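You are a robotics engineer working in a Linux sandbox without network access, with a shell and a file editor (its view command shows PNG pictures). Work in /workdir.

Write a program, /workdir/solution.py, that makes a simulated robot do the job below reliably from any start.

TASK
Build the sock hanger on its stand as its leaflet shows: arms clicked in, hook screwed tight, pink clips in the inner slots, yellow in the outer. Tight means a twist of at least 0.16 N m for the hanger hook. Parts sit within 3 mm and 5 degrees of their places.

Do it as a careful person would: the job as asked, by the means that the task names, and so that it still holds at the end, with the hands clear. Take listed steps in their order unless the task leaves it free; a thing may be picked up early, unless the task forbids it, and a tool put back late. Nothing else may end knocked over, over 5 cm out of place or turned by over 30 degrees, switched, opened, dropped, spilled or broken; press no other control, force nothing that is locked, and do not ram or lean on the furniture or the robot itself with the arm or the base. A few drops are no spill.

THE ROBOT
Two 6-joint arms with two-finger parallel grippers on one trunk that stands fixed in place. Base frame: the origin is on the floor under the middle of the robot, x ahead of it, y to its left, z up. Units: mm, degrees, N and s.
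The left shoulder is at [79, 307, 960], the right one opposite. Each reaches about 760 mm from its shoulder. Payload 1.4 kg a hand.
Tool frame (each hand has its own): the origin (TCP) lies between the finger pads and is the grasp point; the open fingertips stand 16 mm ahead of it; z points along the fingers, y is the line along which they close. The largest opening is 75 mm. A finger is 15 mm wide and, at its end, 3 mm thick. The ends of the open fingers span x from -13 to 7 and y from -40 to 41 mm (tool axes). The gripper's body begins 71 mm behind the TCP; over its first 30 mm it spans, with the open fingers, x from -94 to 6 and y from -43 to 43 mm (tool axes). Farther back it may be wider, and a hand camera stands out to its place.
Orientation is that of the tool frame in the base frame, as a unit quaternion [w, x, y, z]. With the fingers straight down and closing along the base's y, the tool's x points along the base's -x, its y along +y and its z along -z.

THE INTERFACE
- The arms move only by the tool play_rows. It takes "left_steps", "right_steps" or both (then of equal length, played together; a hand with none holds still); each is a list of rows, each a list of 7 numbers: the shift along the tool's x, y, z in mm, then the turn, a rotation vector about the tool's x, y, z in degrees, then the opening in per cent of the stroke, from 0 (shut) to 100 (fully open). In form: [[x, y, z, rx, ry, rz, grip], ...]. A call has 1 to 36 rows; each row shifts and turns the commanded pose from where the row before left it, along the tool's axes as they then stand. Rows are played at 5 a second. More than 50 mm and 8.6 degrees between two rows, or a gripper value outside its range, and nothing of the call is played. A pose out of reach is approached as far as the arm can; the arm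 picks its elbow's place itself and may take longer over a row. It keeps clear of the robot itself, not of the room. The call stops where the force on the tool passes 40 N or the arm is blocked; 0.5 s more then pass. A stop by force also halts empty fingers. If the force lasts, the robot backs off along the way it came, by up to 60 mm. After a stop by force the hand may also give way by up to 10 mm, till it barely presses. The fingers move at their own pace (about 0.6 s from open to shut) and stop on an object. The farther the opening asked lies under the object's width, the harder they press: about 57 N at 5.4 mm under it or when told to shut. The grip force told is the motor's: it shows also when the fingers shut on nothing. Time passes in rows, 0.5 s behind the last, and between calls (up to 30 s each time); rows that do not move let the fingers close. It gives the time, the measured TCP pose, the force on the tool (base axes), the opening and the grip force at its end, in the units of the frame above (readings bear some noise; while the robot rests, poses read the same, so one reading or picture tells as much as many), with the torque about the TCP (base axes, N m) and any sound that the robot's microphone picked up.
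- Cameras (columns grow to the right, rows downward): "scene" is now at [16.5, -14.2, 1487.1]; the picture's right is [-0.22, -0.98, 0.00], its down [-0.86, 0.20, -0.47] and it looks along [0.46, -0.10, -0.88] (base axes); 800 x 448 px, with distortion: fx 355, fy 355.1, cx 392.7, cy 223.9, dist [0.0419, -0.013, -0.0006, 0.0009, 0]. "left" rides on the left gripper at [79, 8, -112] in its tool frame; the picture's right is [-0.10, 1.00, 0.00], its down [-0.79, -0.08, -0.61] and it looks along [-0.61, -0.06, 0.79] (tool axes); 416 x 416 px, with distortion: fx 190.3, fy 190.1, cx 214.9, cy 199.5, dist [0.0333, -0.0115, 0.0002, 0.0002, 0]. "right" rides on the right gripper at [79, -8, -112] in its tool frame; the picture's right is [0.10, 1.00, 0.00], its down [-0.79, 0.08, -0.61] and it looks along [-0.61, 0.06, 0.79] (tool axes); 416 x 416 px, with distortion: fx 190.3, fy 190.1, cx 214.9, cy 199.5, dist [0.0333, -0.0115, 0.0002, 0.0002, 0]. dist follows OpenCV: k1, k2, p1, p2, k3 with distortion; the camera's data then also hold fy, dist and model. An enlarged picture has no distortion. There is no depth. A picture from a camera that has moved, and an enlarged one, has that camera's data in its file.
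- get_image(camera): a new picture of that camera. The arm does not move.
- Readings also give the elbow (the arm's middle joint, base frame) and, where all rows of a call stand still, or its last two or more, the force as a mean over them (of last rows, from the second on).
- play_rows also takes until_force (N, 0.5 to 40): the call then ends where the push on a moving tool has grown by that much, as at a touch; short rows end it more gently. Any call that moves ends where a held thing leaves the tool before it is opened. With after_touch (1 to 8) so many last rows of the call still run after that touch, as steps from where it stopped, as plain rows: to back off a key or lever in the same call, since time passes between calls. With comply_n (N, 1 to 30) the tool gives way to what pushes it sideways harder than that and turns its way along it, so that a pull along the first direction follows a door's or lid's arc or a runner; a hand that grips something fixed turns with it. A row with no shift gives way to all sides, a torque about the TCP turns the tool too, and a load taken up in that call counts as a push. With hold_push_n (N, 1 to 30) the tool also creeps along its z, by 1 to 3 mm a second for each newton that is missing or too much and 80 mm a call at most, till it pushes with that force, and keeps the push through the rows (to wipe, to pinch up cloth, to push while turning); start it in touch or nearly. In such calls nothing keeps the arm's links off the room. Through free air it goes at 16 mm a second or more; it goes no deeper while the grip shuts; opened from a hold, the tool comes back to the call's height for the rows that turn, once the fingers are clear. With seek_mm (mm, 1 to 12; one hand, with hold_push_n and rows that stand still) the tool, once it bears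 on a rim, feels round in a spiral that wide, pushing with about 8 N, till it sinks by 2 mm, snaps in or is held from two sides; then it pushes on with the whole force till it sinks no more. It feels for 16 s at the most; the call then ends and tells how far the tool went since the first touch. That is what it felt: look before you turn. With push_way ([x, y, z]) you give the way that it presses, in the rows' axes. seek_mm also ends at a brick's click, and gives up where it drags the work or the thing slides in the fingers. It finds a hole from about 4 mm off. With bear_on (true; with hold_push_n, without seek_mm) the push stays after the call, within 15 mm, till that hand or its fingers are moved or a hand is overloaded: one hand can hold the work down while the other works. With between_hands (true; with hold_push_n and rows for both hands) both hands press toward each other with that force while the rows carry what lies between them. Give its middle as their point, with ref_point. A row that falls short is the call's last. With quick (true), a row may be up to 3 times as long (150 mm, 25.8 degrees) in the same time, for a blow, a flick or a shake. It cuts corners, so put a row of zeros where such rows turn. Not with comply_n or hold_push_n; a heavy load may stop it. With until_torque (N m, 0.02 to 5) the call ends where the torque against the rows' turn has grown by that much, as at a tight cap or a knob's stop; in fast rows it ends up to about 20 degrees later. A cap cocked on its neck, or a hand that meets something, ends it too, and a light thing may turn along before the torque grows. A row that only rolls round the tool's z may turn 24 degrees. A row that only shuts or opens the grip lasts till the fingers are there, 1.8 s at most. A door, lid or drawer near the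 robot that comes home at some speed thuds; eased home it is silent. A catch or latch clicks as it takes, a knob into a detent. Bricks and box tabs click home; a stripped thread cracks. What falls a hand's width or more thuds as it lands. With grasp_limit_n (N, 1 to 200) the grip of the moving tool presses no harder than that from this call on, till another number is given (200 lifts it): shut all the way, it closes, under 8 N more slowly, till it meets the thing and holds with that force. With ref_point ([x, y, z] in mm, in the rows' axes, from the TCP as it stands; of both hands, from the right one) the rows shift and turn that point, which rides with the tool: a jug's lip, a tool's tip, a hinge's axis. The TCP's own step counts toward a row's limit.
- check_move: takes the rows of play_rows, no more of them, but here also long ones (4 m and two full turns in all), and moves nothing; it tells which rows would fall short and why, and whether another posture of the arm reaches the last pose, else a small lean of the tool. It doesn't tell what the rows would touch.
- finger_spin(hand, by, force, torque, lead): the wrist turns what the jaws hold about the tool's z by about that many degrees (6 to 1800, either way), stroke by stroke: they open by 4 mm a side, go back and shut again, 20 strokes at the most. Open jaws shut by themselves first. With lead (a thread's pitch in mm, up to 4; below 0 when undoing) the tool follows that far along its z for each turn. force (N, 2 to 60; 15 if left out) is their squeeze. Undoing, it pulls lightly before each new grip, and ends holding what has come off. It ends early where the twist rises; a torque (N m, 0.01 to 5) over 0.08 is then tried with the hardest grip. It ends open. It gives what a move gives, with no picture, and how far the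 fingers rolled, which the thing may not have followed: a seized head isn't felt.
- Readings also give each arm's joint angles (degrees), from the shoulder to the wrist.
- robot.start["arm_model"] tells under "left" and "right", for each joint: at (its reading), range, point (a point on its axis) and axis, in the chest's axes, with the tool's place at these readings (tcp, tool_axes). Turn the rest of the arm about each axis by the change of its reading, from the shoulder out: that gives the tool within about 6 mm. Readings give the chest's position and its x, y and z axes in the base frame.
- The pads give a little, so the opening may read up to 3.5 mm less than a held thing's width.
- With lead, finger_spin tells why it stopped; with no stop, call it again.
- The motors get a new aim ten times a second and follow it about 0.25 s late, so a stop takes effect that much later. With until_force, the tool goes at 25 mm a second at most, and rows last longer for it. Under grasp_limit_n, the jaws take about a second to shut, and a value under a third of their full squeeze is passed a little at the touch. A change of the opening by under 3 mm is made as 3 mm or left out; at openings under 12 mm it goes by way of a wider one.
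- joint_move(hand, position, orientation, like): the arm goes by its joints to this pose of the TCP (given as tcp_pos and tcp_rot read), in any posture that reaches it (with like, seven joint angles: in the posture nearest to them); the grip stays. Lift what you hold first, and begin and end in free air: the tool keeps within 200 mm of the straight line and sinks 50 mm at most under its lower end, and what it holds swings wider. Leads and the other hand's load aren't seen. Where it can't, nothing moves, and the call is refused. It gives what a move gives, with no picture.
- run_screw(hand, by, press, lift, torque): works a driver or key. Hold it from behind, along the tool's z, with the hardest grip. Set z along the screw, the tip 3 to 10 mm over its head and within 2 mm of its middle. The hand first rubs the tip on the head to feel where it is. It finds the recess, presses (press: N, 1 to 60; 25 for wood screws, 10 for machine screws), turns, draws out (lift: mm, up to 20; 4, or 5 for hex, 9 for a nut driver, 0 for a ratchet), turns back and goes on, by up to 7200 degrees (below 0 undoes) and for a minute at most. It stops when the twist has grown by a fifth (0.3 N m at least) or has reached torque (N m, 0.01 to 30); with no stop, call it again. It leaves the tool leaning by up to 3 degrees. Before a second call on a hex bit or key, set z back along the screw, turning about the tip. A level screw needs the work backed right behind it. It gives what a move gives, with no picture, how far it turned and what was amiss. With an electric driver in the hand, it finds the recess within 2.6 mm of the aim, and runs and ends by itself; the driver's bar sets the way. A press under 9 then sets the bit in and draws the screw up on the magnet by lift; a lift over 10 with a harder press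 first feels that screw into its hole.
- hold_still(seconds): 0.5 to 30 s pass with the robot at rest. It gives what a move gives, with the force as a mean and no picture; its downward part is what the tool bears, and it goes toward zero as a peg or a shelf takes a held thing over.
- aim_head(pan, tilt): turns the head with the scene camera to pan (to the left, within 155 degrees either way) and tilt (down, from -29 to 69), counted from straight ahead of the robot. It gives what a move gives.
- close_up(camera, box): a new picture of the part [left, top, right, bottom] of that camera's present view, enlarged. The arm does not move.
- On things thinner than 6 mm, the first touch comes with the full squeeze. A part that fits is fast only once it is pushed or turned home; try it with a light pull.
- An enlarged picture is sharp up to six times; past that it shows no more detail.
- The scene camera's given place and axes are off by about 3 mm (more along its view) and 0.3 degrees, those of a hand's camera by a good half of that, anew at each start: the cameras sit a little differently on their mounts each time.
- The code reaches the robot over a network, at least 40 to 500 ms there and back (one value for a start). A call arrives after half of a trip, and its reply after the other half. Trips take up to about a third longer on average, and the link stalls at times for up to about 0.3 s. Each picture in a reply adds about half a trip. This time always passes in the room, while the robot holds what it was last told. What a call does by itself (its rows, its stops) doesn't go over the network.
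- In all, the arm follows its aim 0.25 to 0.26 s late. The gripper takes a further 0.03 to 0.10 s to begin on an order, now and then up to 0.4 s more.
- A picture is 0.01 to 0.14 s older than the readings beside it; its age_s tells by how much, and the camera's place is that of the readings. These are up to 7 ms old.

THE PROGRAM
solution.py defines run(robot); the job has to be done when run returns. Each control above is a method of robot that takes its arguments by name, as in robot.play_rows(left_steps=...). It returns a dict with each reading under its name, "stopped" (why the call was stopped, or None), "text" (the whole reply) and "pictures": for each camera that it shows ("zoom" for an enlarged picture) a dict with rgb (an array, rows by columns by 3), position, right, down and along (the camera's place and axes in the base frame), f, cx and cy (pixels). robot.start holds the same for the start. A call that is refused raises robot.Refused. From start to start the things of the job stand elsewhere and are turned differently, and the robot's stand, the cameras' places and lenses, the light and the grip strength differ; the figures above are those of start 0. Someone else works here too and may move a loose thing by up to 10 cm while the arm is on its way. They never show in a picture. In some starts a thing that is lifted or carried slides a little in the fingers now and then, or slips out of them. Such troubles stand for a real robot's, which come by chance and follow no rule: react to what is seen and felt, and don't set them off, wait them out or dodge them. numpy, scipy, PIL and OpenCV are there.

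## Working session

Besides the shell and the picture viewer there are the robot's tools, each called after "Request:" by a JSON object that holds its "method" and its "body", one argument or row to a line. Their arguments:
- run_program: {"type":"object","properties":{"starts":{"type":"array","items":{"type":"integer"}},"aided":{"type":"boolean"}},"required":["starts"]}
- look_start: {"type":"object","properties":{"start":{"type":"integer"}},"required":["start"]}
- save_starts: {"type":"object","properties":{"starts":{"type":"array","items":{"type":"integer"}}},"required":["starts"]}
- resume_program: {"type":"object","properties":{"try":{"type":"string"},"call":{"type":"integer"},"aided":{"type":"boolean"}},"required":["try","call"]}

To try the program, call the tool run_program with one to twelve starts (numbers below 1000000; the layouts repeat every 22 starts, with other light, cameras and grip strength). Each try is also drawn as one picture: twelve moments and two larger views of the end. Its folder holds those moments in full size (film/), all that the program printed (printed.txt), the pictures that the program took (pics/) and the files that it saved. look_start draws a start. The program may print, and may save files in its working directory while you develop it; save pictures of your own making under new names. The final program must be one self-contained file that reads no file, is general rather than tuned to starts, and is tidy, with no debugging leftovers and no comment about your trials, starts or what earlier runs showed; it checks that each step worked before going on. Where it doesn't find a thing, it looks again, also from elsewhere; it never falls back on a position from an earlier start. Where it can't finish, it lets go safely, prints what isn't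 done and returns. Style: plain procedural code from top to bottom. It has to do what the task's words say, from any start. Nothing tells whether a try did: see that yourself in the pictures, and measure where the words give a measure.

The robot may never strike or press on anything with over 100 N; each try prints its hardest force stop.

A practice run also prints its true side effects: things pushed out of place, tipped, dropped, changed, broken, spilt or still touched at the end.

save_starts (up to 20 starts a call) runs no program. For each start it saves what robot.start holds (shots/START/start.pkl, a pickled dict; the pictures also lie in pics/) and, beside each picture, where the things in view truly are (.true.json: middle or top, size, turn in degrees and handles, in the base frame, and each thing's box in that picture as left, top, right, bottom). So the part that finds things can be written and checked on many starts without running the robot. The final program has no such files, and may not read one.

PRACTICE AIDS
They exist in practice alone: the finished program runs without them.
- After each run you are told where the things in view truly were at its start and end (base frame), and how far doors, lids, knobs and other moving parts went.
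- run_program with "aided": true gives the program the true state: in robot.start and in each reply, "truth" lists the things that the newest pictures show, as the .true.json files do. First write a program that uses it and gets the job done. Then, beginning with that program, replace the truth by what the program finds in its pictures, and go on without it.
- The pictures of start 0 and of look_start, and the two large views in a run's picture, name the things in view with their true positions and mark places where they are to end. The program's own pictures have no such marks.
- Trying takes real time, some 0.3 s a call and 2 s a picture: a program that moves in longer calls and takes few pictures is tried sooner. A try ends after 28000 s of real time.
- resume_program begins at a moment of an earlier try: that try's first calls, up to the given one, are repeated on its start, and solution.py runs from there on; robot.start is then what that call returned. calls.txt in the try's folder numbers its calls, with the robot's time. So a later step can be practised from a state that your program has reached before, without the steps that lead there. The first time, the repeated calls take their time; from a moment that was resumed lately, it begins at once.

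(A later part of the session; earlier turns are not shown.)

```bash
cd /workdir; ls; wc -l src/*; cat src/80_build*
```

```text
__pycache__
exp
pics
runs
shots
solution.py
src
src_c10
src_c11
src_c12
src_c8
src_c9
start0
tools
   202 src/10_geom.py
   180 src/20_shape.py
    69 src/25_kit.py
   119 src/30_fit.py
   173 src/40_move.py
   114 src/50_start.py
   149 src/55_world.py
   300 src/60_survey.py
   293 src/70_plan.py
   199 src/75_carry.py
   476 src/80_build.py
  2274 total


# ---------------------------------------------------------------- putting parts in their places

def aim(frame):
    """The tool's pose that brings the held part to a frame."""
    tool = frame @ inv(now["holding"]["held"])
    if reserve(now["holding"]["hand"], tool) < -4:
        raise Trouble("the part sits so in the fingers that its place is out of reach")
    return tool


def downward(hand):
    return [float(v) for v in -where(hand)[2, :3]]


def see_hub(hand, cover=(), turns=(0,)):
    """Where the hand's camera sees the hub; its twist on the stand is noted."""
    for turns, reach, enough in ((turns, 5, 0.66), ((0, -4, 4, -8, 8, -13), 10, 0.55)):
        fit = sight(hand, built_shape(), [hanger() @ spin(turn) for turn in turns], reach, (3, 3, 2, 0.7, 0.7, 4), cover, HUB[0][::9, :3])
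        if fit["share"] > enough:
            now["twist"] = between(now["hub"], fit["frame"])[5]
            return fit["frame"]
    raise Trouble("the hand's camera does not make out the hub")


def set_down(hand, frame, slant, width):
    """Sets the held part down on the table."""
    def tool():
        pivot = frame @ inv(now["holding"]["held"]) @ pose((0, 0, 12))
        return over_table(aim(grounded(now["holding"]["kind"], pivot @ pose(turn=(0, -slant, 0)) @ inv(pivot) @ frame)), width, TABLE)

    travel(hand, raised(tool(), 30))
    in_hand()
    move(hand, raised(tool(), 8), pace=10)
    move(hand, raised(tool(), -0.5), pace=3)
    unload(hand)
    release(hand, width)


def press(hand, *pushes):
    """Presses down with one force after the other, and tells whether a click was heard."""
    for push in pushes:
        play(hand, [np.zeros(6)] * 8, hold_push_n=push, push_way=downward(hand))
        if "snap" in now["reply"]["text"] or "click" in now["reply"]["text"]:
            return True
    return False


def press_with_fingertips(arm):
    """Presses on the root of an arm that stands loose in its pocket."""
    ways = [(heading, tilt) for heading in range(0, 360, 15) for tilt in range(10, 55, 10)]
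    pokes = np.array([arm["local"] @ tool_pose((25, 0, 9), heading, tilt) @ pose((-5.5, 0, -16)) for heading, tilt in ways])
    hand, i = easiest(raised(hanger() @ pokes, 2), 0, reliefs(), [np.sin(np.radians(heading)) ** 2 + (tilt / 40) ** 2 for heading, tilt in ways])
    approach(hand, raised(hanger() @ pokes[i], 20), 0)
    tool = see_hub(hand) @ pokes[i]
    settle(hand, raised(tool, 9))
    heard = press(hand, 10, 26, 30)
    unload(hand)
    move(hand, raised(tool, 30), pace=12)
    return heard


def press_loose_arms():
    """An arm's "loose" counts the presses at which it was not heard to click."""
    for arm in now["built"].values():
        while 0 < arm.get("loose", 0) < 4:
            arm["loose"] += 1
            if press_with_fingertips(arm):
                arm["loose"] = 0


def into_pocket(hand, stop):
    """Lines an arm's peg up with its pocket, lowers it in and presses it home.

    The camera judges the peg's distance least well, so further tries aim a little outward or inward."""
    travel(hand, raised(aim(stop["frame"]), 30))
    for outward in (0, 2, -1.5, 3.5, 0.5, -2.5, 2, 5):
        in_hand()
        for height in (14.5, 12):
            seat = see_hub(hand, held_solids()) @ stop["local"]
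            tool = aim(seat @ pose((outward, 0, 0)))
            settle(hand, raised(tool, height), 0.5)
        move(hand, raised(tool, 7), raised(tool, 0), pace=2.5)
        show(hand, "down", tool)  #dbg
        heard = press(hand, 10)
        peg = apply(inv(seat) @ where(hand) @ now["holding"]["held"], (24, 0, 0))
        print("peg", outward, peg)  #dbg
        if heard or peg[2] < 3.3:
            break
        unload(hand)
        move(hand, raised(tool, 14), raised(tool, 28), pace=6)
    else:
        raise Trouble("an arm does not enter its pocket")
    heard = heard or press(hand, 26, 30)
    unload(hand)
    release(hand, 20)
    now["built"][stop["name"]] = dict(on_hanger(*stop["name"]), loose=int(not heard))
    press_loose_arms()


def see_slot(hand, stop, cover):
    """Where the hand's camera sees the hanger, judged by the arm that holds a slot."""
    k, radius = stop["name"][1], SLOT_RADIUS[stop["kind"]]
    frame = hanger() @ spin(60 * k)
    cover = cover + around(hand, frame @ pose((100, 0, 9)), now["built"]["arm", k], stop)
    for turns in ((0,), (0, -3, 3, -6, 6)):
        fit = sight(hand, ARM, [frame @ spin(turn) for turn in turns], 6, (3, 3, 2, 1, 1, 1.5), cover, column(oblong(45, 136, -12, 9), 0, 9))
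        if fit["share"] > 0.6:
            now["twist"] += np.degrees(apply(inv(frame) @ fit["frame"], (radius, 0, 9))[1] / radius) * 0.8
            return fit["frame"] @ spin(-60 * k)
    raise Trouble("the hand's camera does not make out an arm's slot")


def out_of_slot(hand, stop):
    """Draws a held clip on until it is clear of its arm, which may follow it as far as the hanger has play, and lifts it."""
    clear, seat, now["twist"] = way_out(stop, None) @ slot_way(stop), on_hanger(*stop["name"])["local"], 0
    try:
        for _ in range(5):
            short = clear - (where(hand) @ now["holding"]["held"] - see_slot(hand, stop, held_solids()) @ seat)[:3, 3] @ slot_way(stop)
            print("out", round(short, 1), round(now["twist"], 1))  #dbg
            if short < 1:
                break
            move(hand, pose(slot_way(stop) * (short + 1.5)) @ where(hand), pace=4)
    except Trouble:
        move(hand, pose(slot_way(stop) * 15) @ where(hand), pace=4)
    move(hand, raised(where(hand), 75), pace=12)


def slide_clip(hand, *poses, pace=3):
    if not move(hand, *poses, pace=pace):
        raise Trouble("a clip did not get into its slot: %s" % now["reply"]["stopped"])


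def into_slot(hand, stop):
    """Slides a clip's stem into its slot from the side, lets its head down on the arm and checks its seat.

    The hanger turns away from the push until its play on the stand is used up."""
    def tool(hub, out, up):
        return pose(slot_way(stop) * out + UP * up) @ aim(hub @ stop["local"])

    outs = way_out(stop, None) @ slot_way(stop) + np.array([7, 3.5, 0])
    clear = outs[(effort(hand, np.array([tool(hanger(), out, 6) for out in outs]), 20, reliefs(), 74) - outs / 2).argmin()]
    travel(hand, tool(hanger(), clear, 80))
    in_hand()
    hub = see_slot(hand, stop, held_solids())
    settle(hand, tool(hub, clear, 80), 1.2)
    try:
        slide_clip(hand, tool(hub, clear, 6), pace=12)
        in_hand()
        for out in (19, 14):
            hub = see_slot(hand, stop, held_solids())
            settle(hand, tool(hub, out, 6), 0.6)
        slide_clip(hand, tool(hub, 7, 6), tool(hub, 1, 6))
        hub = hub @ spin(max(0, PLAY - now["twist"]))
        now["twist"] = max(PLAY, now["twist"])
        for _ in range(3):
            inside = tool(hub, -1.5, 6)
            slide_clip(hand, inside)
            hub = see_slot(hand, stop, held_solids())
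            short = (where(hand) - tool(hub, 0, 6))[:3, 3] @ slot_way(stop)
            print("short", round(short, 1), round(now["twist"], 1))  #dbg
            if short < 1:
                break
        slide_clip(hand, raised(inside, -5.8))
    except Trouble:
        if now["holding"]:
            move(hand, raised(where(hand), max(0, (tool(hub, 0, 6) - where(hand))[2, 3])), tool(hub, clear, 6), pace=5)
        raise
    release(hand, 26, 25)
    now["things"].append(stop)
    now["twist"] = min(PLAY, now["twist"])
    hub = see_slot(hand, stop, placed(CLIP, frame_of(stop))[1])
    fit = sight(hand, CLIP, perches(hub @ stop["local"], stop), 8, (3, 3, 0.3, 3, 3, 2), around(hand, hub @ stop["local"], stop))
    miss = between(hub @ stop["local"], fit["frame"])
    print("seat", miss, round((hub @ stop["local"])[:3, :3] @ miss[:3] @ slot_way(stop), 1), round(fit["share"], 2), round(now["twist"], 1))  #dbg
    if fit["share"] < 0.5:
        raise Trouble("a clip is not seen in its slot")
    if size(miss[:2]) > 2.5 or size(miss[3:5]) > 7 or abs(miss[5]) > 4:
        stop["local"] = inv(hub) @ fit["frame"]
    elif "bound" not in stop:
        now["built"][stop["name"]] = now["things"].pop()


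def heading_of(tool):
    return wrap(bearing(tool[:3, 1]) - 90)


def onto_stud(hand, stop):
    """Sets the hook on the stud and starts its thread under a light push."""
    travel(hand, raised(aim(stop["frame"]), 22))
    in_hand()
    for height in (10, 6):
        hub = see_hub(hand, held_solids())
        tool = aim(hub @ stop["local"])
        settle(hand, raised(tool, height), 0.5)
    move(hand, raised(tool, -1), pace=2)
    swings = np.array([swung(tool, hub[:3, 3], angle) for angle in range(10, 130, 10)])
    wind(hand, 10 * np.append(np.isinf(effort(hand, swings, 64, reliefs())), True).argmax(), hold_push_n=4, push_way=downward(hand))
    unload(hand)
    yaw = bearing((inv(hanger()) @ where(hand) @ now["holding"]["held"])[:3, 0])
    now["built"][stop["name"]], now["tight"] = on_hanger("hook", 0, yaw), 0
    release(hand, 66, 20)


def collar_grip(height, heading, tilt):
    return tool_pose(now["hub"][:3, 3] + UP * (height + 10), heading, tilt) @ pose((0, 0, -12))


def screwing_grip():
    """The hand, the tilt and the range of headings that give the longest strokes at the stud."""
    headings, maps, best = np.arange(-150, 151, 5), reliefs(now["built"]["hook", 0]), (0,)
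    for hand, tilt in itertools.product(HANDS, range(30, 55, 5)):
        free = effort(hand, np.array([collar_grip(10, heading, tilt) for heading in headings]), 66, maps, 8) < 1.8
        for run in np.split(np.arange(len(free)), np.flatnonzero(np.diff(free)) + 1):
            if free[run[0]]:
                best = max(best, (min(5 * len(run), 150) - tilt / 2, hand, tilt, headings[run[0]], headings[run[-1]]))
    if best[0] < 60:
        raise Trouble("no hand has room to turn the hook")
    return best[1:]


def see_hook(hand, turned):
    """How the hook stands on the stud after it was turned so far: its bearing and its height over the hub."""
    hook = now["built"]["hook", 0]
    yaw, height = bearing(frame_of(hook)[:3, 0]) - turned, hook["local"][2, 3] - turned * 1.25 / 360
    hub = see_hub(hand, placed(HOOK, spin(yaw, now["hub"][:3, 3] + UP * height))[1], (0, -4, 4))
    guess = hub @ spin(yaw - bearing(hub[:3, 0]), UP * height)
    fit = sight(hand, HOOK, [guess @ spin(turn) for turn in (0, -12, 12, 168, 180, 192)], 2, (0.3, 0.3, 2, 0.3, 0.3, 8))
    if fit["share"] < 0.43:
        raise Trouble("the hook is not seen on the stud")
    yaw, height = bearing(fit["frame"][:3, 0]), height + np.clip(between(guess, fit["frame"])[2], -1.5, 1.5) * 0.6
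    hook["local"] = spin(yaw - bearing(hanger()[:3, 0]), UP * height)
    return yaw, height


def screw_tight():
    """Turns the hook stroke by stroke. The hub gives on its stand like a spring, so its twist shows the torque."""
    hand, tilt, last, first = screwing_grip()
    print("screwing", hand, tilt, last, first)  #dbg
    heading = (first + last) / 2
    approach(hand, raised(collar_grip(now["built"]["hook", 0]["local"][2, 3], heading, tilt), 25), 66)
    (yaw, height), twists = see_hook(hand, 0), []
    for stroke in range(60):
        start = min(range(first, last, -5), key=lambda a: max(45, abs(wrap(yaw - a, 180))))
        if not move(hand, *[collar_grip(height, a, tilt) for a in np.linspace(heading, start, int(abs(start - heading) / 6) + 2)]):
            now["shunned"].append((hand, where(hand)))
            raise Trouble("the hand met something at the hook")
        set_width(hand, 0)
        if not grips_part(hand, KIT["hook"]["thick"]):
            raise Trouble("the fingers do not get the hook's collar")
        heading = heading_of(where(hand))
        for _ in range(40):
            if heading < last + 4 or now["tight"] > 1:
                break
            step = 150 if height > 11.4 else 30 if height > 10.6 else 12 if now["twist"] > -7.5 else 6
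            wind(hand, min(heading - last, step), until_torque=0.3)
            turned = wrap(heading - heading_of(where(hand)))
            heading, (yaw, height) = heading - turned, see_hook(hand, turned)
            twists.append(now["twist"])
            now["tight"] += now["twist"] < max(-11, min(-9.5, np.median(twists) - 3.8)) and height < 10.8
            print("stroke", stroke, round(heading), round(yaw), round(height, 2), round(now["twist"], 1), now["reply"][hand + "_ft_torque"][2], now["reply"]["stopped"])  #dbg
        if now["tight"] > 1:
            wind(hand, now["twist"] - 1)
            release(hand, 66, 25)
            now["twist"] = 0
            return see_hook(hand, 0)
        set_width(hand, 66, 3)
    raise Trouble("the hook does not get tight")


def straighten():
    """Nudges the hanger, by one of its arms, back to the middle of its play on the stand."""
    now["nudges"] += 1
    straddles = np.array([spin(60 * k) @ pinch((100, 0, 8.3), 180, tilt) for k in range(6) for tilt in range(15, 45, 5)])
    hand, i = easiest(hanger() @ straddles, 32, reliefs())
    approach(hand, raised(hanger() @ straddles[i], 25), 32)
    for _ in range(4):
        hub = see_hub(hand, placed(HOOK, frame_of(now["built"]["hook", 0]))[1], (0, -2, 2))
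        print("straighten", now["twist"])  #dbg
        move(hand, hub @ straddles[i], pace=8)
        if abs(now["twist"]) < 0.8:
            break
        move(hand, hub @ spin(-now["twist"] - PLAY * np.sign(now["twist"])) @ straddles[i], pace=4)
        now["twist"] = 0
    release(hand, 32, 30)


# ---------------------------------------------------------------- making room for the hanger

SWEEP = np.array([rot((0, 0, 60 * k + turn)) @ (radius, 0, 0) for k in range(6) for turn in range(-17, 10, 2) for radius in (100, 120, 137)])
PUSHES = dict(block=(72, [((40 * s, y, 15), (-s, 0, 0)) for s in (1, -1) for y in range(-110, 111, 10)]
                     + [((x, 130 * s, 15), (0, -s, 0)) for s in (1, -1) for x in (-20, 0, 20)]),
              leaflet=(115, [((x, height * np.tan(np.pi / 6), height), (0, 1, 0)) for x in range(-160, 161, 20) for height in (35, 70)]))


def clearance(name, frame):
    """How far the block or the leaflet keeps from where arms and hanging clips will be."""
    x, y, _ = apply(inv(frame) @ now["hub"], SWEEP).T
    return (np.maximum(x * np.sign(x.mean()) - 40, abs(y) - 130) if name == "block" else 15 - y).min()


def plan_push(name, home):
    """The push that clears the hanger and leaves the thing nearest to its home: hand, first pose and way."""
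    frame, maps, pushes = now[name], reliefs(), []
    rim = prism(oblong(-41, 41, -131, 131), 0, 1, foot=False, sides=False)[::3, :3]
    radius, sides = PUSHES[name]
    for spot, way in sides:
        way, moved = frame[:3, :3] @ way, frame
        for distance in range(5, 100, 5):
            moved = pushed(moved, radius, np.array(spot[:2]), 5 * way)
            points, off, turn = apply(moved, rim), size(moved[:2, 3] - home[:2, 3]), abs(wrap(between(home, moved)[5], 180))
            fresh = (abs(apply(inv(frame), points)[:, :2]) - (45, 135)).max(1) > 0
            if turn > 25 or name == "block" and maps[0][cells(points[fresh])].max(initial=0) > TABLE:
                break
            if clearance(name, moved) > clearance(name, frame) + 2:
                pushes.append((max(0, 6 - clearance(name, moved)) * 2 + off / 2 + turn / 3, spot, way, distance, moved))
    tips = np.array([tool_pose((0, 0, 0), heading, tilt) @ pose((0, 0, -13)) for heading in range(-150, 151, 15) for tilt in range(0, 65, 10)])
    best = (np.inf,)
    for cost, spot, way, distance, moved in sorted(pushes, key=lambda push: push[0]):
        if cost < best[0]:
            firsts = pose(apply(frame, spot) - 17 * way) @ tips
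            for hand in HANDS:
                ends = pose(way * distance) @ firsts
                total = cost + 2 * effort(hand, firsts, 0, maps, 60)
                total[(reserve(hand, pose(12 * way) @ ends) < 5) | (room(hand, frame @ inv(moved) @ ends, 0, maps) < 2)] = np.inf
                best = min(best, (total.min(), hand, firsts[total.argmin()], way * (distance + 11)), key=lambda push: push[0])
    return best[1:]


def push_aside(name):
    """Pushes the block of clips or the leaflet aside, as little as will do, if it stands under the hanger."""
    home = now[name]
    for _ in range(5):
        print(name, round(clearance(name, now[name]), 1), between(home, now[name])[[0, 1, 5]])  #dbg
        push = plan_push(name, home) if clearance(name, now[name]) < 1 else ()
        if not push:
            break
        hand, first, way = push
        approach(hand, raised(first, 25), 0)
        if move(hand, first, pace=10):
            move(hand, pose(way) @ first, pace=5, until_force=22)
        show(hand, "pushed", pose(way) @ first)  #dbg
        move(hand, pose(-10 * unit(way)) @ where(hand), pose(-10 * unit(way) + 60 * UP) @ where(hand), pace=20)
        survey()


# ---------------------------------------------------------------- the job

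SETBACKS, MOVES = 15, 70


def bring(thing, hand, grip, stop, slant):
    """Takes a part to its place or to a stop on the way there. A grip that fails is shunned from then on."""
    now["moves"] += 1
    if now["moves"] > MOVES:
        raise Trouble("the parts do not reach their places")
    print(now["reply"]["clock"], thing["kind"], thing["site"], frame_of(thing)[:3, 3].round(), hand, "->", stop["site"], stop.get("name"), "via" * ("bound" in stop), round(stop.get("strain", 0) / 0.7) or "", round(heading_of(stop["frame"] @ grip)), round(180 - lean(stop["frame"] @ grip)), now.pop("log"))  #dbg
    now["shunned"].append((hand, frame_of(thing) @ grip))
    if not pick(thing, hand, grip, gape(thing), KIT[thing["kind"]]["thick"]):
        return
    now["shunned"][-1] = (hand, stop["frame"] @ grip)
    if stop["site"] == "table":
        set_down(hand, stop["frame"], slant, gape(stop))
        now["things"].append(stop)
        stop["frame"] = find(hand, stop, stop["frame"], 15)
    else:
        dict(pocket=into_pocket, stud=onto_stud, slot=into_slot)[stop["site"]](hand, stop)
    now["shunned"].pop()


def rake(thing, hand, poses):
    """Sets the shut fingertips down behind a part and draws it over the table."""
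    entry, over, first, last = poses
    print(now["reply"]["clock"], "rake", thing["kind"], thing["frame"][:3, 3].round(), hand, apply(inv(thing["frame"]) @ first, (0, 0, 16)).round(), round(heading_of(first)), first[2, 1:3], (last - first)[:3, 3])  #dbg
    now["shunned"].append((hand, first))
    approach(hand, entry, 0)
    try:
        if move(hand, over, pace=10):
            tip = apply(first, (0, 0, 16))
            off = pose(apply(find(hand, thing, thing["frame"], 12) @ inv(thing["frame"]), tip) - tip)
            if move(hand, off @ over, off @ first, pace=5):
                move(hand, off @ last, pace=5, until_force=18)
            show(hand, "raked", off @ last)  #dbg
    finally:
        move(hand, raised(where(hand), (entry - where(hand))[2, 3]), entry, pace=10)


def fetch(thing, hand, grip, frame):
    """Takes a part with an odd grip and lays it down handier."""
    print(now["reply"]["clock"], "fetch", thing["kind"], thing["frame"][:3, 3].round(), round(lean(thing["frame"])), hand, "->", frame[:3, 3].round(), round(lean(frame)), apply(grip, (0, 0, 12)).round(), (thing["frame"] @ grip)[2, 1:3], (frame @ grip)[2, 1:3])  #dbg
    now["shunned"].append((hand, thing["frame"] @ grip))
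    if pick(thing, hand, grip, ODD_WIDE, ODD_THICK):
        set_down(hand, frame, 0, ODD_WIDE)
        now["shunned"].pop()


def fetch_stranded():
    """Brings the parts that lie far off, shut in or the wrong way up to where they are handy."""
    while now["moves"] < MOVES:
        moves = [(fetch_move(thing), fetch, thing) for thing in stranded(8)]
        if not any(move_[0] < 45 for move_, _, _ in moves):
            moves += [(rake_move(thing), rake, thing) for thing in stranded(20)]
        (cost, *how), step, thing = min(moves, key=lambda entry: entry[0][0], default=((np.inf,), None, None))
        if cost == np.inf:
            break
        print("cost", round(cost, 1))  #dbg
        now["moves"] += 1
        step(thing, *how)
        survey()


def left_to_do():
    missing = {kind: sum((kind, k) not in now["built"] for k in range(count)) for kind, count in COUNTS.items()}
    return ["%d %s part(s) not in place" % (n, kind) for kind, n in missing.items() if n] + ["hook not tight"] * int(now["tight"] < 2)


def next_step():
    """Does the first of the leaflet's steps that is still open."""
    press_loose_arms()
    push_aside("leaflet")
    push_aside("block")
    fetch_stranded()
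    for kind in COUNTS:
        if open_goals(kind) or kind == "hook" and now["tight"] < 2:
            while open_goals(kind):
                move_ = choose(kind)
                if not move_:
                    return bring(*clearing_move(kind))
                bring(*move_)
            return screw_tight() if kind == "hook" else None
    straighten()


def build():
    """Goes from step to step. After each step or setback the hands are freed and the table is looked over anew."""
    setbacks = []
    while len(setbacks) < SETBACKS and setbacks.count(len(now["built"])) < 8:
        try:
            free_hands()
            survey()
            if not left_to_do() and (abs(now["twist"]) < 0.8 or now["nudges"] > 2):
                return
            next_step()
        except Exception as trouble:
            print("Setback:", trouble)
            trace(trouble)  #dbg
            setbacks.append(len(now["built"]))


def attempt(step):
    """Tells whether a step went through."""
    try:
        step()
    except Exception as trouble:
        print("Setback:", trouble)
        trace(trouble)  #dbg
        return False
    return True


def run(robot):
    start = robot.start
    now.update(robot=robot, reply=start, lens=start["pictures"], width={h: 75 for h in HANDS}, sights={h: [] for h in HANDS},
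               errors={h: USUAL_ERRORS for h in HANDS}, slack={h: np.zeros(6) for h in HANDS},
               mount={h: inv(read_pose(start, h)) @ camera_pose(start["pictures"][h]) for h in HANDS},
               twist=0.0, tight=0, moves=0, nudges=0, views=0, built={}, things=[], shunned=[], missed=[], holding=None)
    if any(attempt(get_ready) for _ in range(2)):
        build()
    finish()


def finish():
    undone = [] if any(attempt(free_hands) for _ in range(3)) else ["hands not clear"]
    undone += left_to_do() + ["an arm not heard to click in" for arm in now["built"].values() if arm.get("loose")]
    print("Not done: " + ", ".join(undone) if undone else "The sock hanger is built.")
```

```bash
cd /workdir; cat src/75_carry*
```

```text
# ---------------------------------------------------------------- taking and carrying
# now["holding"] tells the hand, the kind of part, the openings that suit the grip and, as "held", the part's frame in the tool's.

def load_of(hand):
    holding = now["holding"]
    return apply(holding["held"], KIT[holding["kind"]]["points"]) if holding and holding["hand"] == hand else ()


def travel(hand, target):
    """Takes the tool to the target, well clear of everything. An empty hand goes high; a held part stays low."""
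    start, maps, errors = where(hand), reliefs(), now["errors"][hand]
    base, width, load = footing(hand, errors), max(opening(hand), now["width"][hand]), load_of(hand)
    heights = np.arange(min(start[2, 3], target[2, 3]), 1070, 20)
    ends = np.array([[joints_for(hand, inv(base) @ raised(tool, height - tool[2, 3]), 509) for tool in (start, target)] for height in heights])
    ends = ends.clip(JOINT_LOW + 2 + errors[:6], JOINT_HIGH - 2 + errors[:6])
    count = int(np.ptp(ends, axis=1).max() / 4) + 2
    grid = np.array([[base @ links(hand, q)[-1] for q in np.linspace(*pair, count)] for pair in ends])
    first, last = ((abs(heights - tool[2, 3]).argmin(), i) for tool, i in ((start, 0), (target, count - 1)))
    grid[first], grid[last] = start, target
    cost = np.array([[np.array([1000, 20, 4, 0])[room(hand, raised(row, drop), width, maps, load)] for row in grid] for drop in (0, -12)])
    cost = cost + 0.02 * (grid[..., 2, 3] - TABLE if len(load) else np.maximum(0, 900 - grid[..., 2, 3]))
    queue, reached = [(0, [first])], set()
    while queue[0][1][-1] != last:
        total, path = heapq.heappop(queue)
        if path[-1] not in reached:
            reached.add(path[-1])
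            k, i = path[-1]
            onward = [((k + up, i), cost[0, k + up, i] + 1) for up in (1, -1) if 0 <= k + up < len(heights)]
            for node, more in onward + [((k, i + 1), cost[1, k, i:i + 2].max())] * (i + 1 < count):
                heapq.heappush(queue, (total + more, path + [node]))
    path = queue[0][1]
    corners = [node for before, node, after in zip(path, path[1:], path[2:]) if after[1] - before[1] == 1]
    way = [grid[node] for node in path for _ in range(1 + (node in corners))]
    print("   way", round(queue[0][0]), [int(grid[node][2, 3]) for node in path[::4]], max(cost[0][node] for node in path).round())  #dbg
    if not move(hand, *way[1:]):
        raise Trouble("the %s hand stopped on its way: %s" % (hand, now["reply"]["stopped"]))
    if size((where(hand) - target)[:3, 3]) > 15:
        back = [reading_for(hand, tool) for tool in way[:-7:-1]]
        play(hand, steps_along(back[0], back[1:], 20, 8))
        raise Trouble("the %s hand met something on its way" % hand)


def parked(hand):
    return size(where(hand)[:3, 3] - rest_pose(hand)[:3, 3]) < 40


def park(hand):
    if not parked(hand):
        travel(hand, rest_pose(hand))


def approach(hand, target, width):
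    """Takes the other hand out of the way and this one, opened so wide, to the target."""
    park(HANDS[hand == "left"])
    if opening(hand) > width + 20:
        set_width(hand, width, 3)
    now["width"][hand] = width
    travel(hand, target)


def focus_of(kind, hand, frame):
    """Of an arm, only the stretch near the fingers is looked at; the hook is not enlarged so far that its flutes count."""
    x = np.clip(apply(inv(frame) @ where(hand), (0, 0, 12))[0], 27, 100)
    return dict(arm=column(oblong(max(15, x - 60), min(136, x + 63), -12, 9), -10, 9), hook=column(circle(36, 8), 0, 72)).get(kind)


def colour_of(fit):
    """Whether a fitted clip is pink or yellow."""
    rgb = fit["picture"]["rgb"]
    points = apply(fit["view"], KIT["pink"]["points"])
    u, v = np.round(pixels(fit["picture"], points[~hidden(points, np.zeros(3), fit["cover"], 1.0)])).astype(int).T
    shades = (rgb[v.clip(0, len(rgb) - 1), u.clip(0, len(rgb) - 1)] + 1.0) / now["white"]
    red, green, blue = np.median(shades[np.argsort(shades.min(1) / shades[:, 0])[:len(shades) // 2 + 1]], axis=0)
    return "yellow" if green - blue > 0.15 * red else "pink"


def find(hand, thing, frame, reach):
    """Where the hand's camera sees a thing that should be within reach (mm) of a frame."""
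    kind, upright = thing["kind"], thing["site"] in ("hole", "slot")
    pivot = apply(frame, KIT[kind]["spot"])
    turns = (0,) if reach < 5 or upright else (0, -4, 4) if kind == "arm" else (0, -10, 10)
    guesses = perches(frame, thing) if thing["site"] == "slot" else [swung(frame, pivot, turn) for turn in turns]
    if kind == "hook" and lean(frame) > 45 and reach > 5:
        guesses += [frame @ spin(turn) for turn in (-15, 15)]
    if thing["site"] == "hole":
        guesses = [frame @ pose((0, 0, -65), (*tilt, 0)) @ pose((0, 0, 65)) for tilt in itertools.product((0, -3, 3), range(-12, 13, 3))]
    fit = sight(hand, KIT[kind]["shape"], guesses, reach, (4, 4, 1, 1.5, 1.5, 0.2) if upright else (4, 4, 3, 2, 2, 4),
                around(hand, frame, thing), focus_of(kind, hand, frame))
    if fit["share"] < (0.55 if reach > 5 else 0.45) or kind in SLOT_RADIUS and colour_of(fit) != kind:
        now["missed"].append(frame[:3, 3])
        raise Trouble("the %s part is not where it was seen" % kind)
    return fit["frame"]


def grips_part(hand, thick):
    return thick[0] < opening(hand) < thick[1]


def in_hand():
    """Sees anew how the held part sits in the fingers; if it seems to have slid, it is sought more widely."""
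    hand, kind, held, thick = (now["holding"][key] for key in ("hand", "kind", "held", "thick"))
    if not grips_part(hand, thick):
        raise Trouble("the %s part has slipped" % kind)
    pad, fits = where(hand) @ pose((0, 0, 12)), []
    give = np.array([1, 1, 1, 1, 1, 0.1 if kind in SLOT_RADIUS else 1.5])
    slides = [(0, turn, 0) for turn in range(-27, 28, 3)]
    slides += [held[:3, :3] @ KIT[kind]["long"] * turn for turn in range(-90, 91, 9) if thick == ODD_THICK]
    for turns, reach in (([(0, 0, 0)], 3), (slides, 7)):
        guesses = [pad @ pose(turn=turn) @ pose((0, 0, -12)) @ held for turn in turns]
        fits.append(sight(hand, KIT[kind]["shape"], guesses, reach, give * (1 + reach / 4), around(hand, where(hand) @ held),
                          focus_of(kind, hand, where(hand) @ held)))
        if fits[0]["share"] > 0.7:
            break
    fit = fits[-1] if fits[-1]["share"] > fits[0]["share"] + 0.08 else fits[0]
    if fit["share"] < 0.45:
        raise Trouble("the %s part is not seen in the fingers" % kind)
    now["holding"]["held"] = inv(where(hand)) @ fit["frame"]


def held_solids():
    holding = now["holding"]
    return placed(KIT[holding["kind"]]["shape"], where(holding["hand"]) @ holding["held"])[1]


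def over_table(tool, width, level):
    """The pose, lifted if need be so that the fingertips stay clear of the table's level."""
    return backed(tool, max(0, level + 1.5 - apply(tool, hand_points(width)[0])[:, 2].min()) / size(tool[:2, 1]))


def pick(thing, hand, grip, width, thick):
    """Takes a thing, guided by the hand's camera, and lifts it clear. Tells whether the grip suited the thing as it was seen."""
    kind, frame = thing["kind"], frame_of(thing)
    approach(hand, backed(frame @ grip, 35), width)
    frame = find(hand, thing, frame, 12)
    for height in (12, 0):
        level = apply(frame, KIT[kind]["bulk"])[:, 2].min() if thing["site"] == "table" else TABLE
        tool = over_table(frame @ grip, width, level)
        if reserve(hand, tool) < -4:
            thing["frame"] = frame
            return False
        if not move(hand, backed(tool, height), pace=10):
            raise Trouble("the fingers met something beside the %s part" % kind)
        frame = find(hand, thing, frame, 3) if height else frame
    settle(hand, tool, 0.8, 3)
    set_width(hand, 0)
    shift = way_out(thing, reliefs(thing))
    steps = [raised(tool, 20), raised(tool, 40)] if shift is None else [raised(tool, shift[2]), pose(shift) @ tool]
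    if not (grips_part(hand, thick) and all(move(hand, step, pace=8, rest=0) for step in steps)):
        raise Trouble("the fingers did not get the %s part" % kind)
    now["things"] = [it for it in now["things"] if it is not thing]
    grip = inv(frame) @ tool
    now["holding"] = dict(hand=hand, kind=kind, held=inv(squared(kind, grip) if thick == ODD_THICK else grip), thick=thick)
    if thing["site"] == "slot":
        out_of_slot(hand, thing)
    in_hand()
    return True


def unload(hand):
    """Eases off until the tool no longer presses down."""
    for _ in range(6):
        if force(hand)[2] < 4:
            break
        play(hand, [np.r_[where(hand)[2, :3] * force(hand)[2] / 4, 0, 0, 0]] * 3)


def release(hand, width, height=35):
    """Opens the fingers and lifts the hand straight off."""
    set_width(hand, width)
    now["holding"] = None
    move(hand, backed(where(hand), height), pace=12)


def lay_down(hand):
    """Lays what the hand holds, as flat as it can, on a free spot of the table."""
    maps, load = reliefs(), load_of(hand)
    bulk = np.vstack([load, hand_points(30)[0]])
    tools = [tool_pose(spot, heading, tilt) for spot in free_spots(maps)[:5] for heading in range(-90, 91, 30) for tilt in range(-30, 61, 5)]
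    tools = np.array([raised(tool, TABLE + 2 - apply(tool, bulk)[:, 2].min()) for tool in tools])
    cost = [apply(tool, load.mean(0))[2] + 100 * (not bare(apply(tool, load), maps)) for tool in tools]
    tool = tools[(cost + effort(hand, tools, 64, maps)).argmin()]
    travel(hand, raised(tool, 30))
    move(hand, tool, pace=6)
    unload(hand)
    release(hand, opening(hand) + 20)


def free_hands():
    """Sets down what is held and takes both hands out of the way."""
    for hand in HANDS:
        if not parked(hand):
            unload(hand)
            if now["holding"] and now["holding"]["hand"] == hand and opening(hand) > 2.5:
                lay_down(hand)
            else:
                release(hand, now["width"][hand] or opening(hand) + 20, 25)
            park(hand)
```

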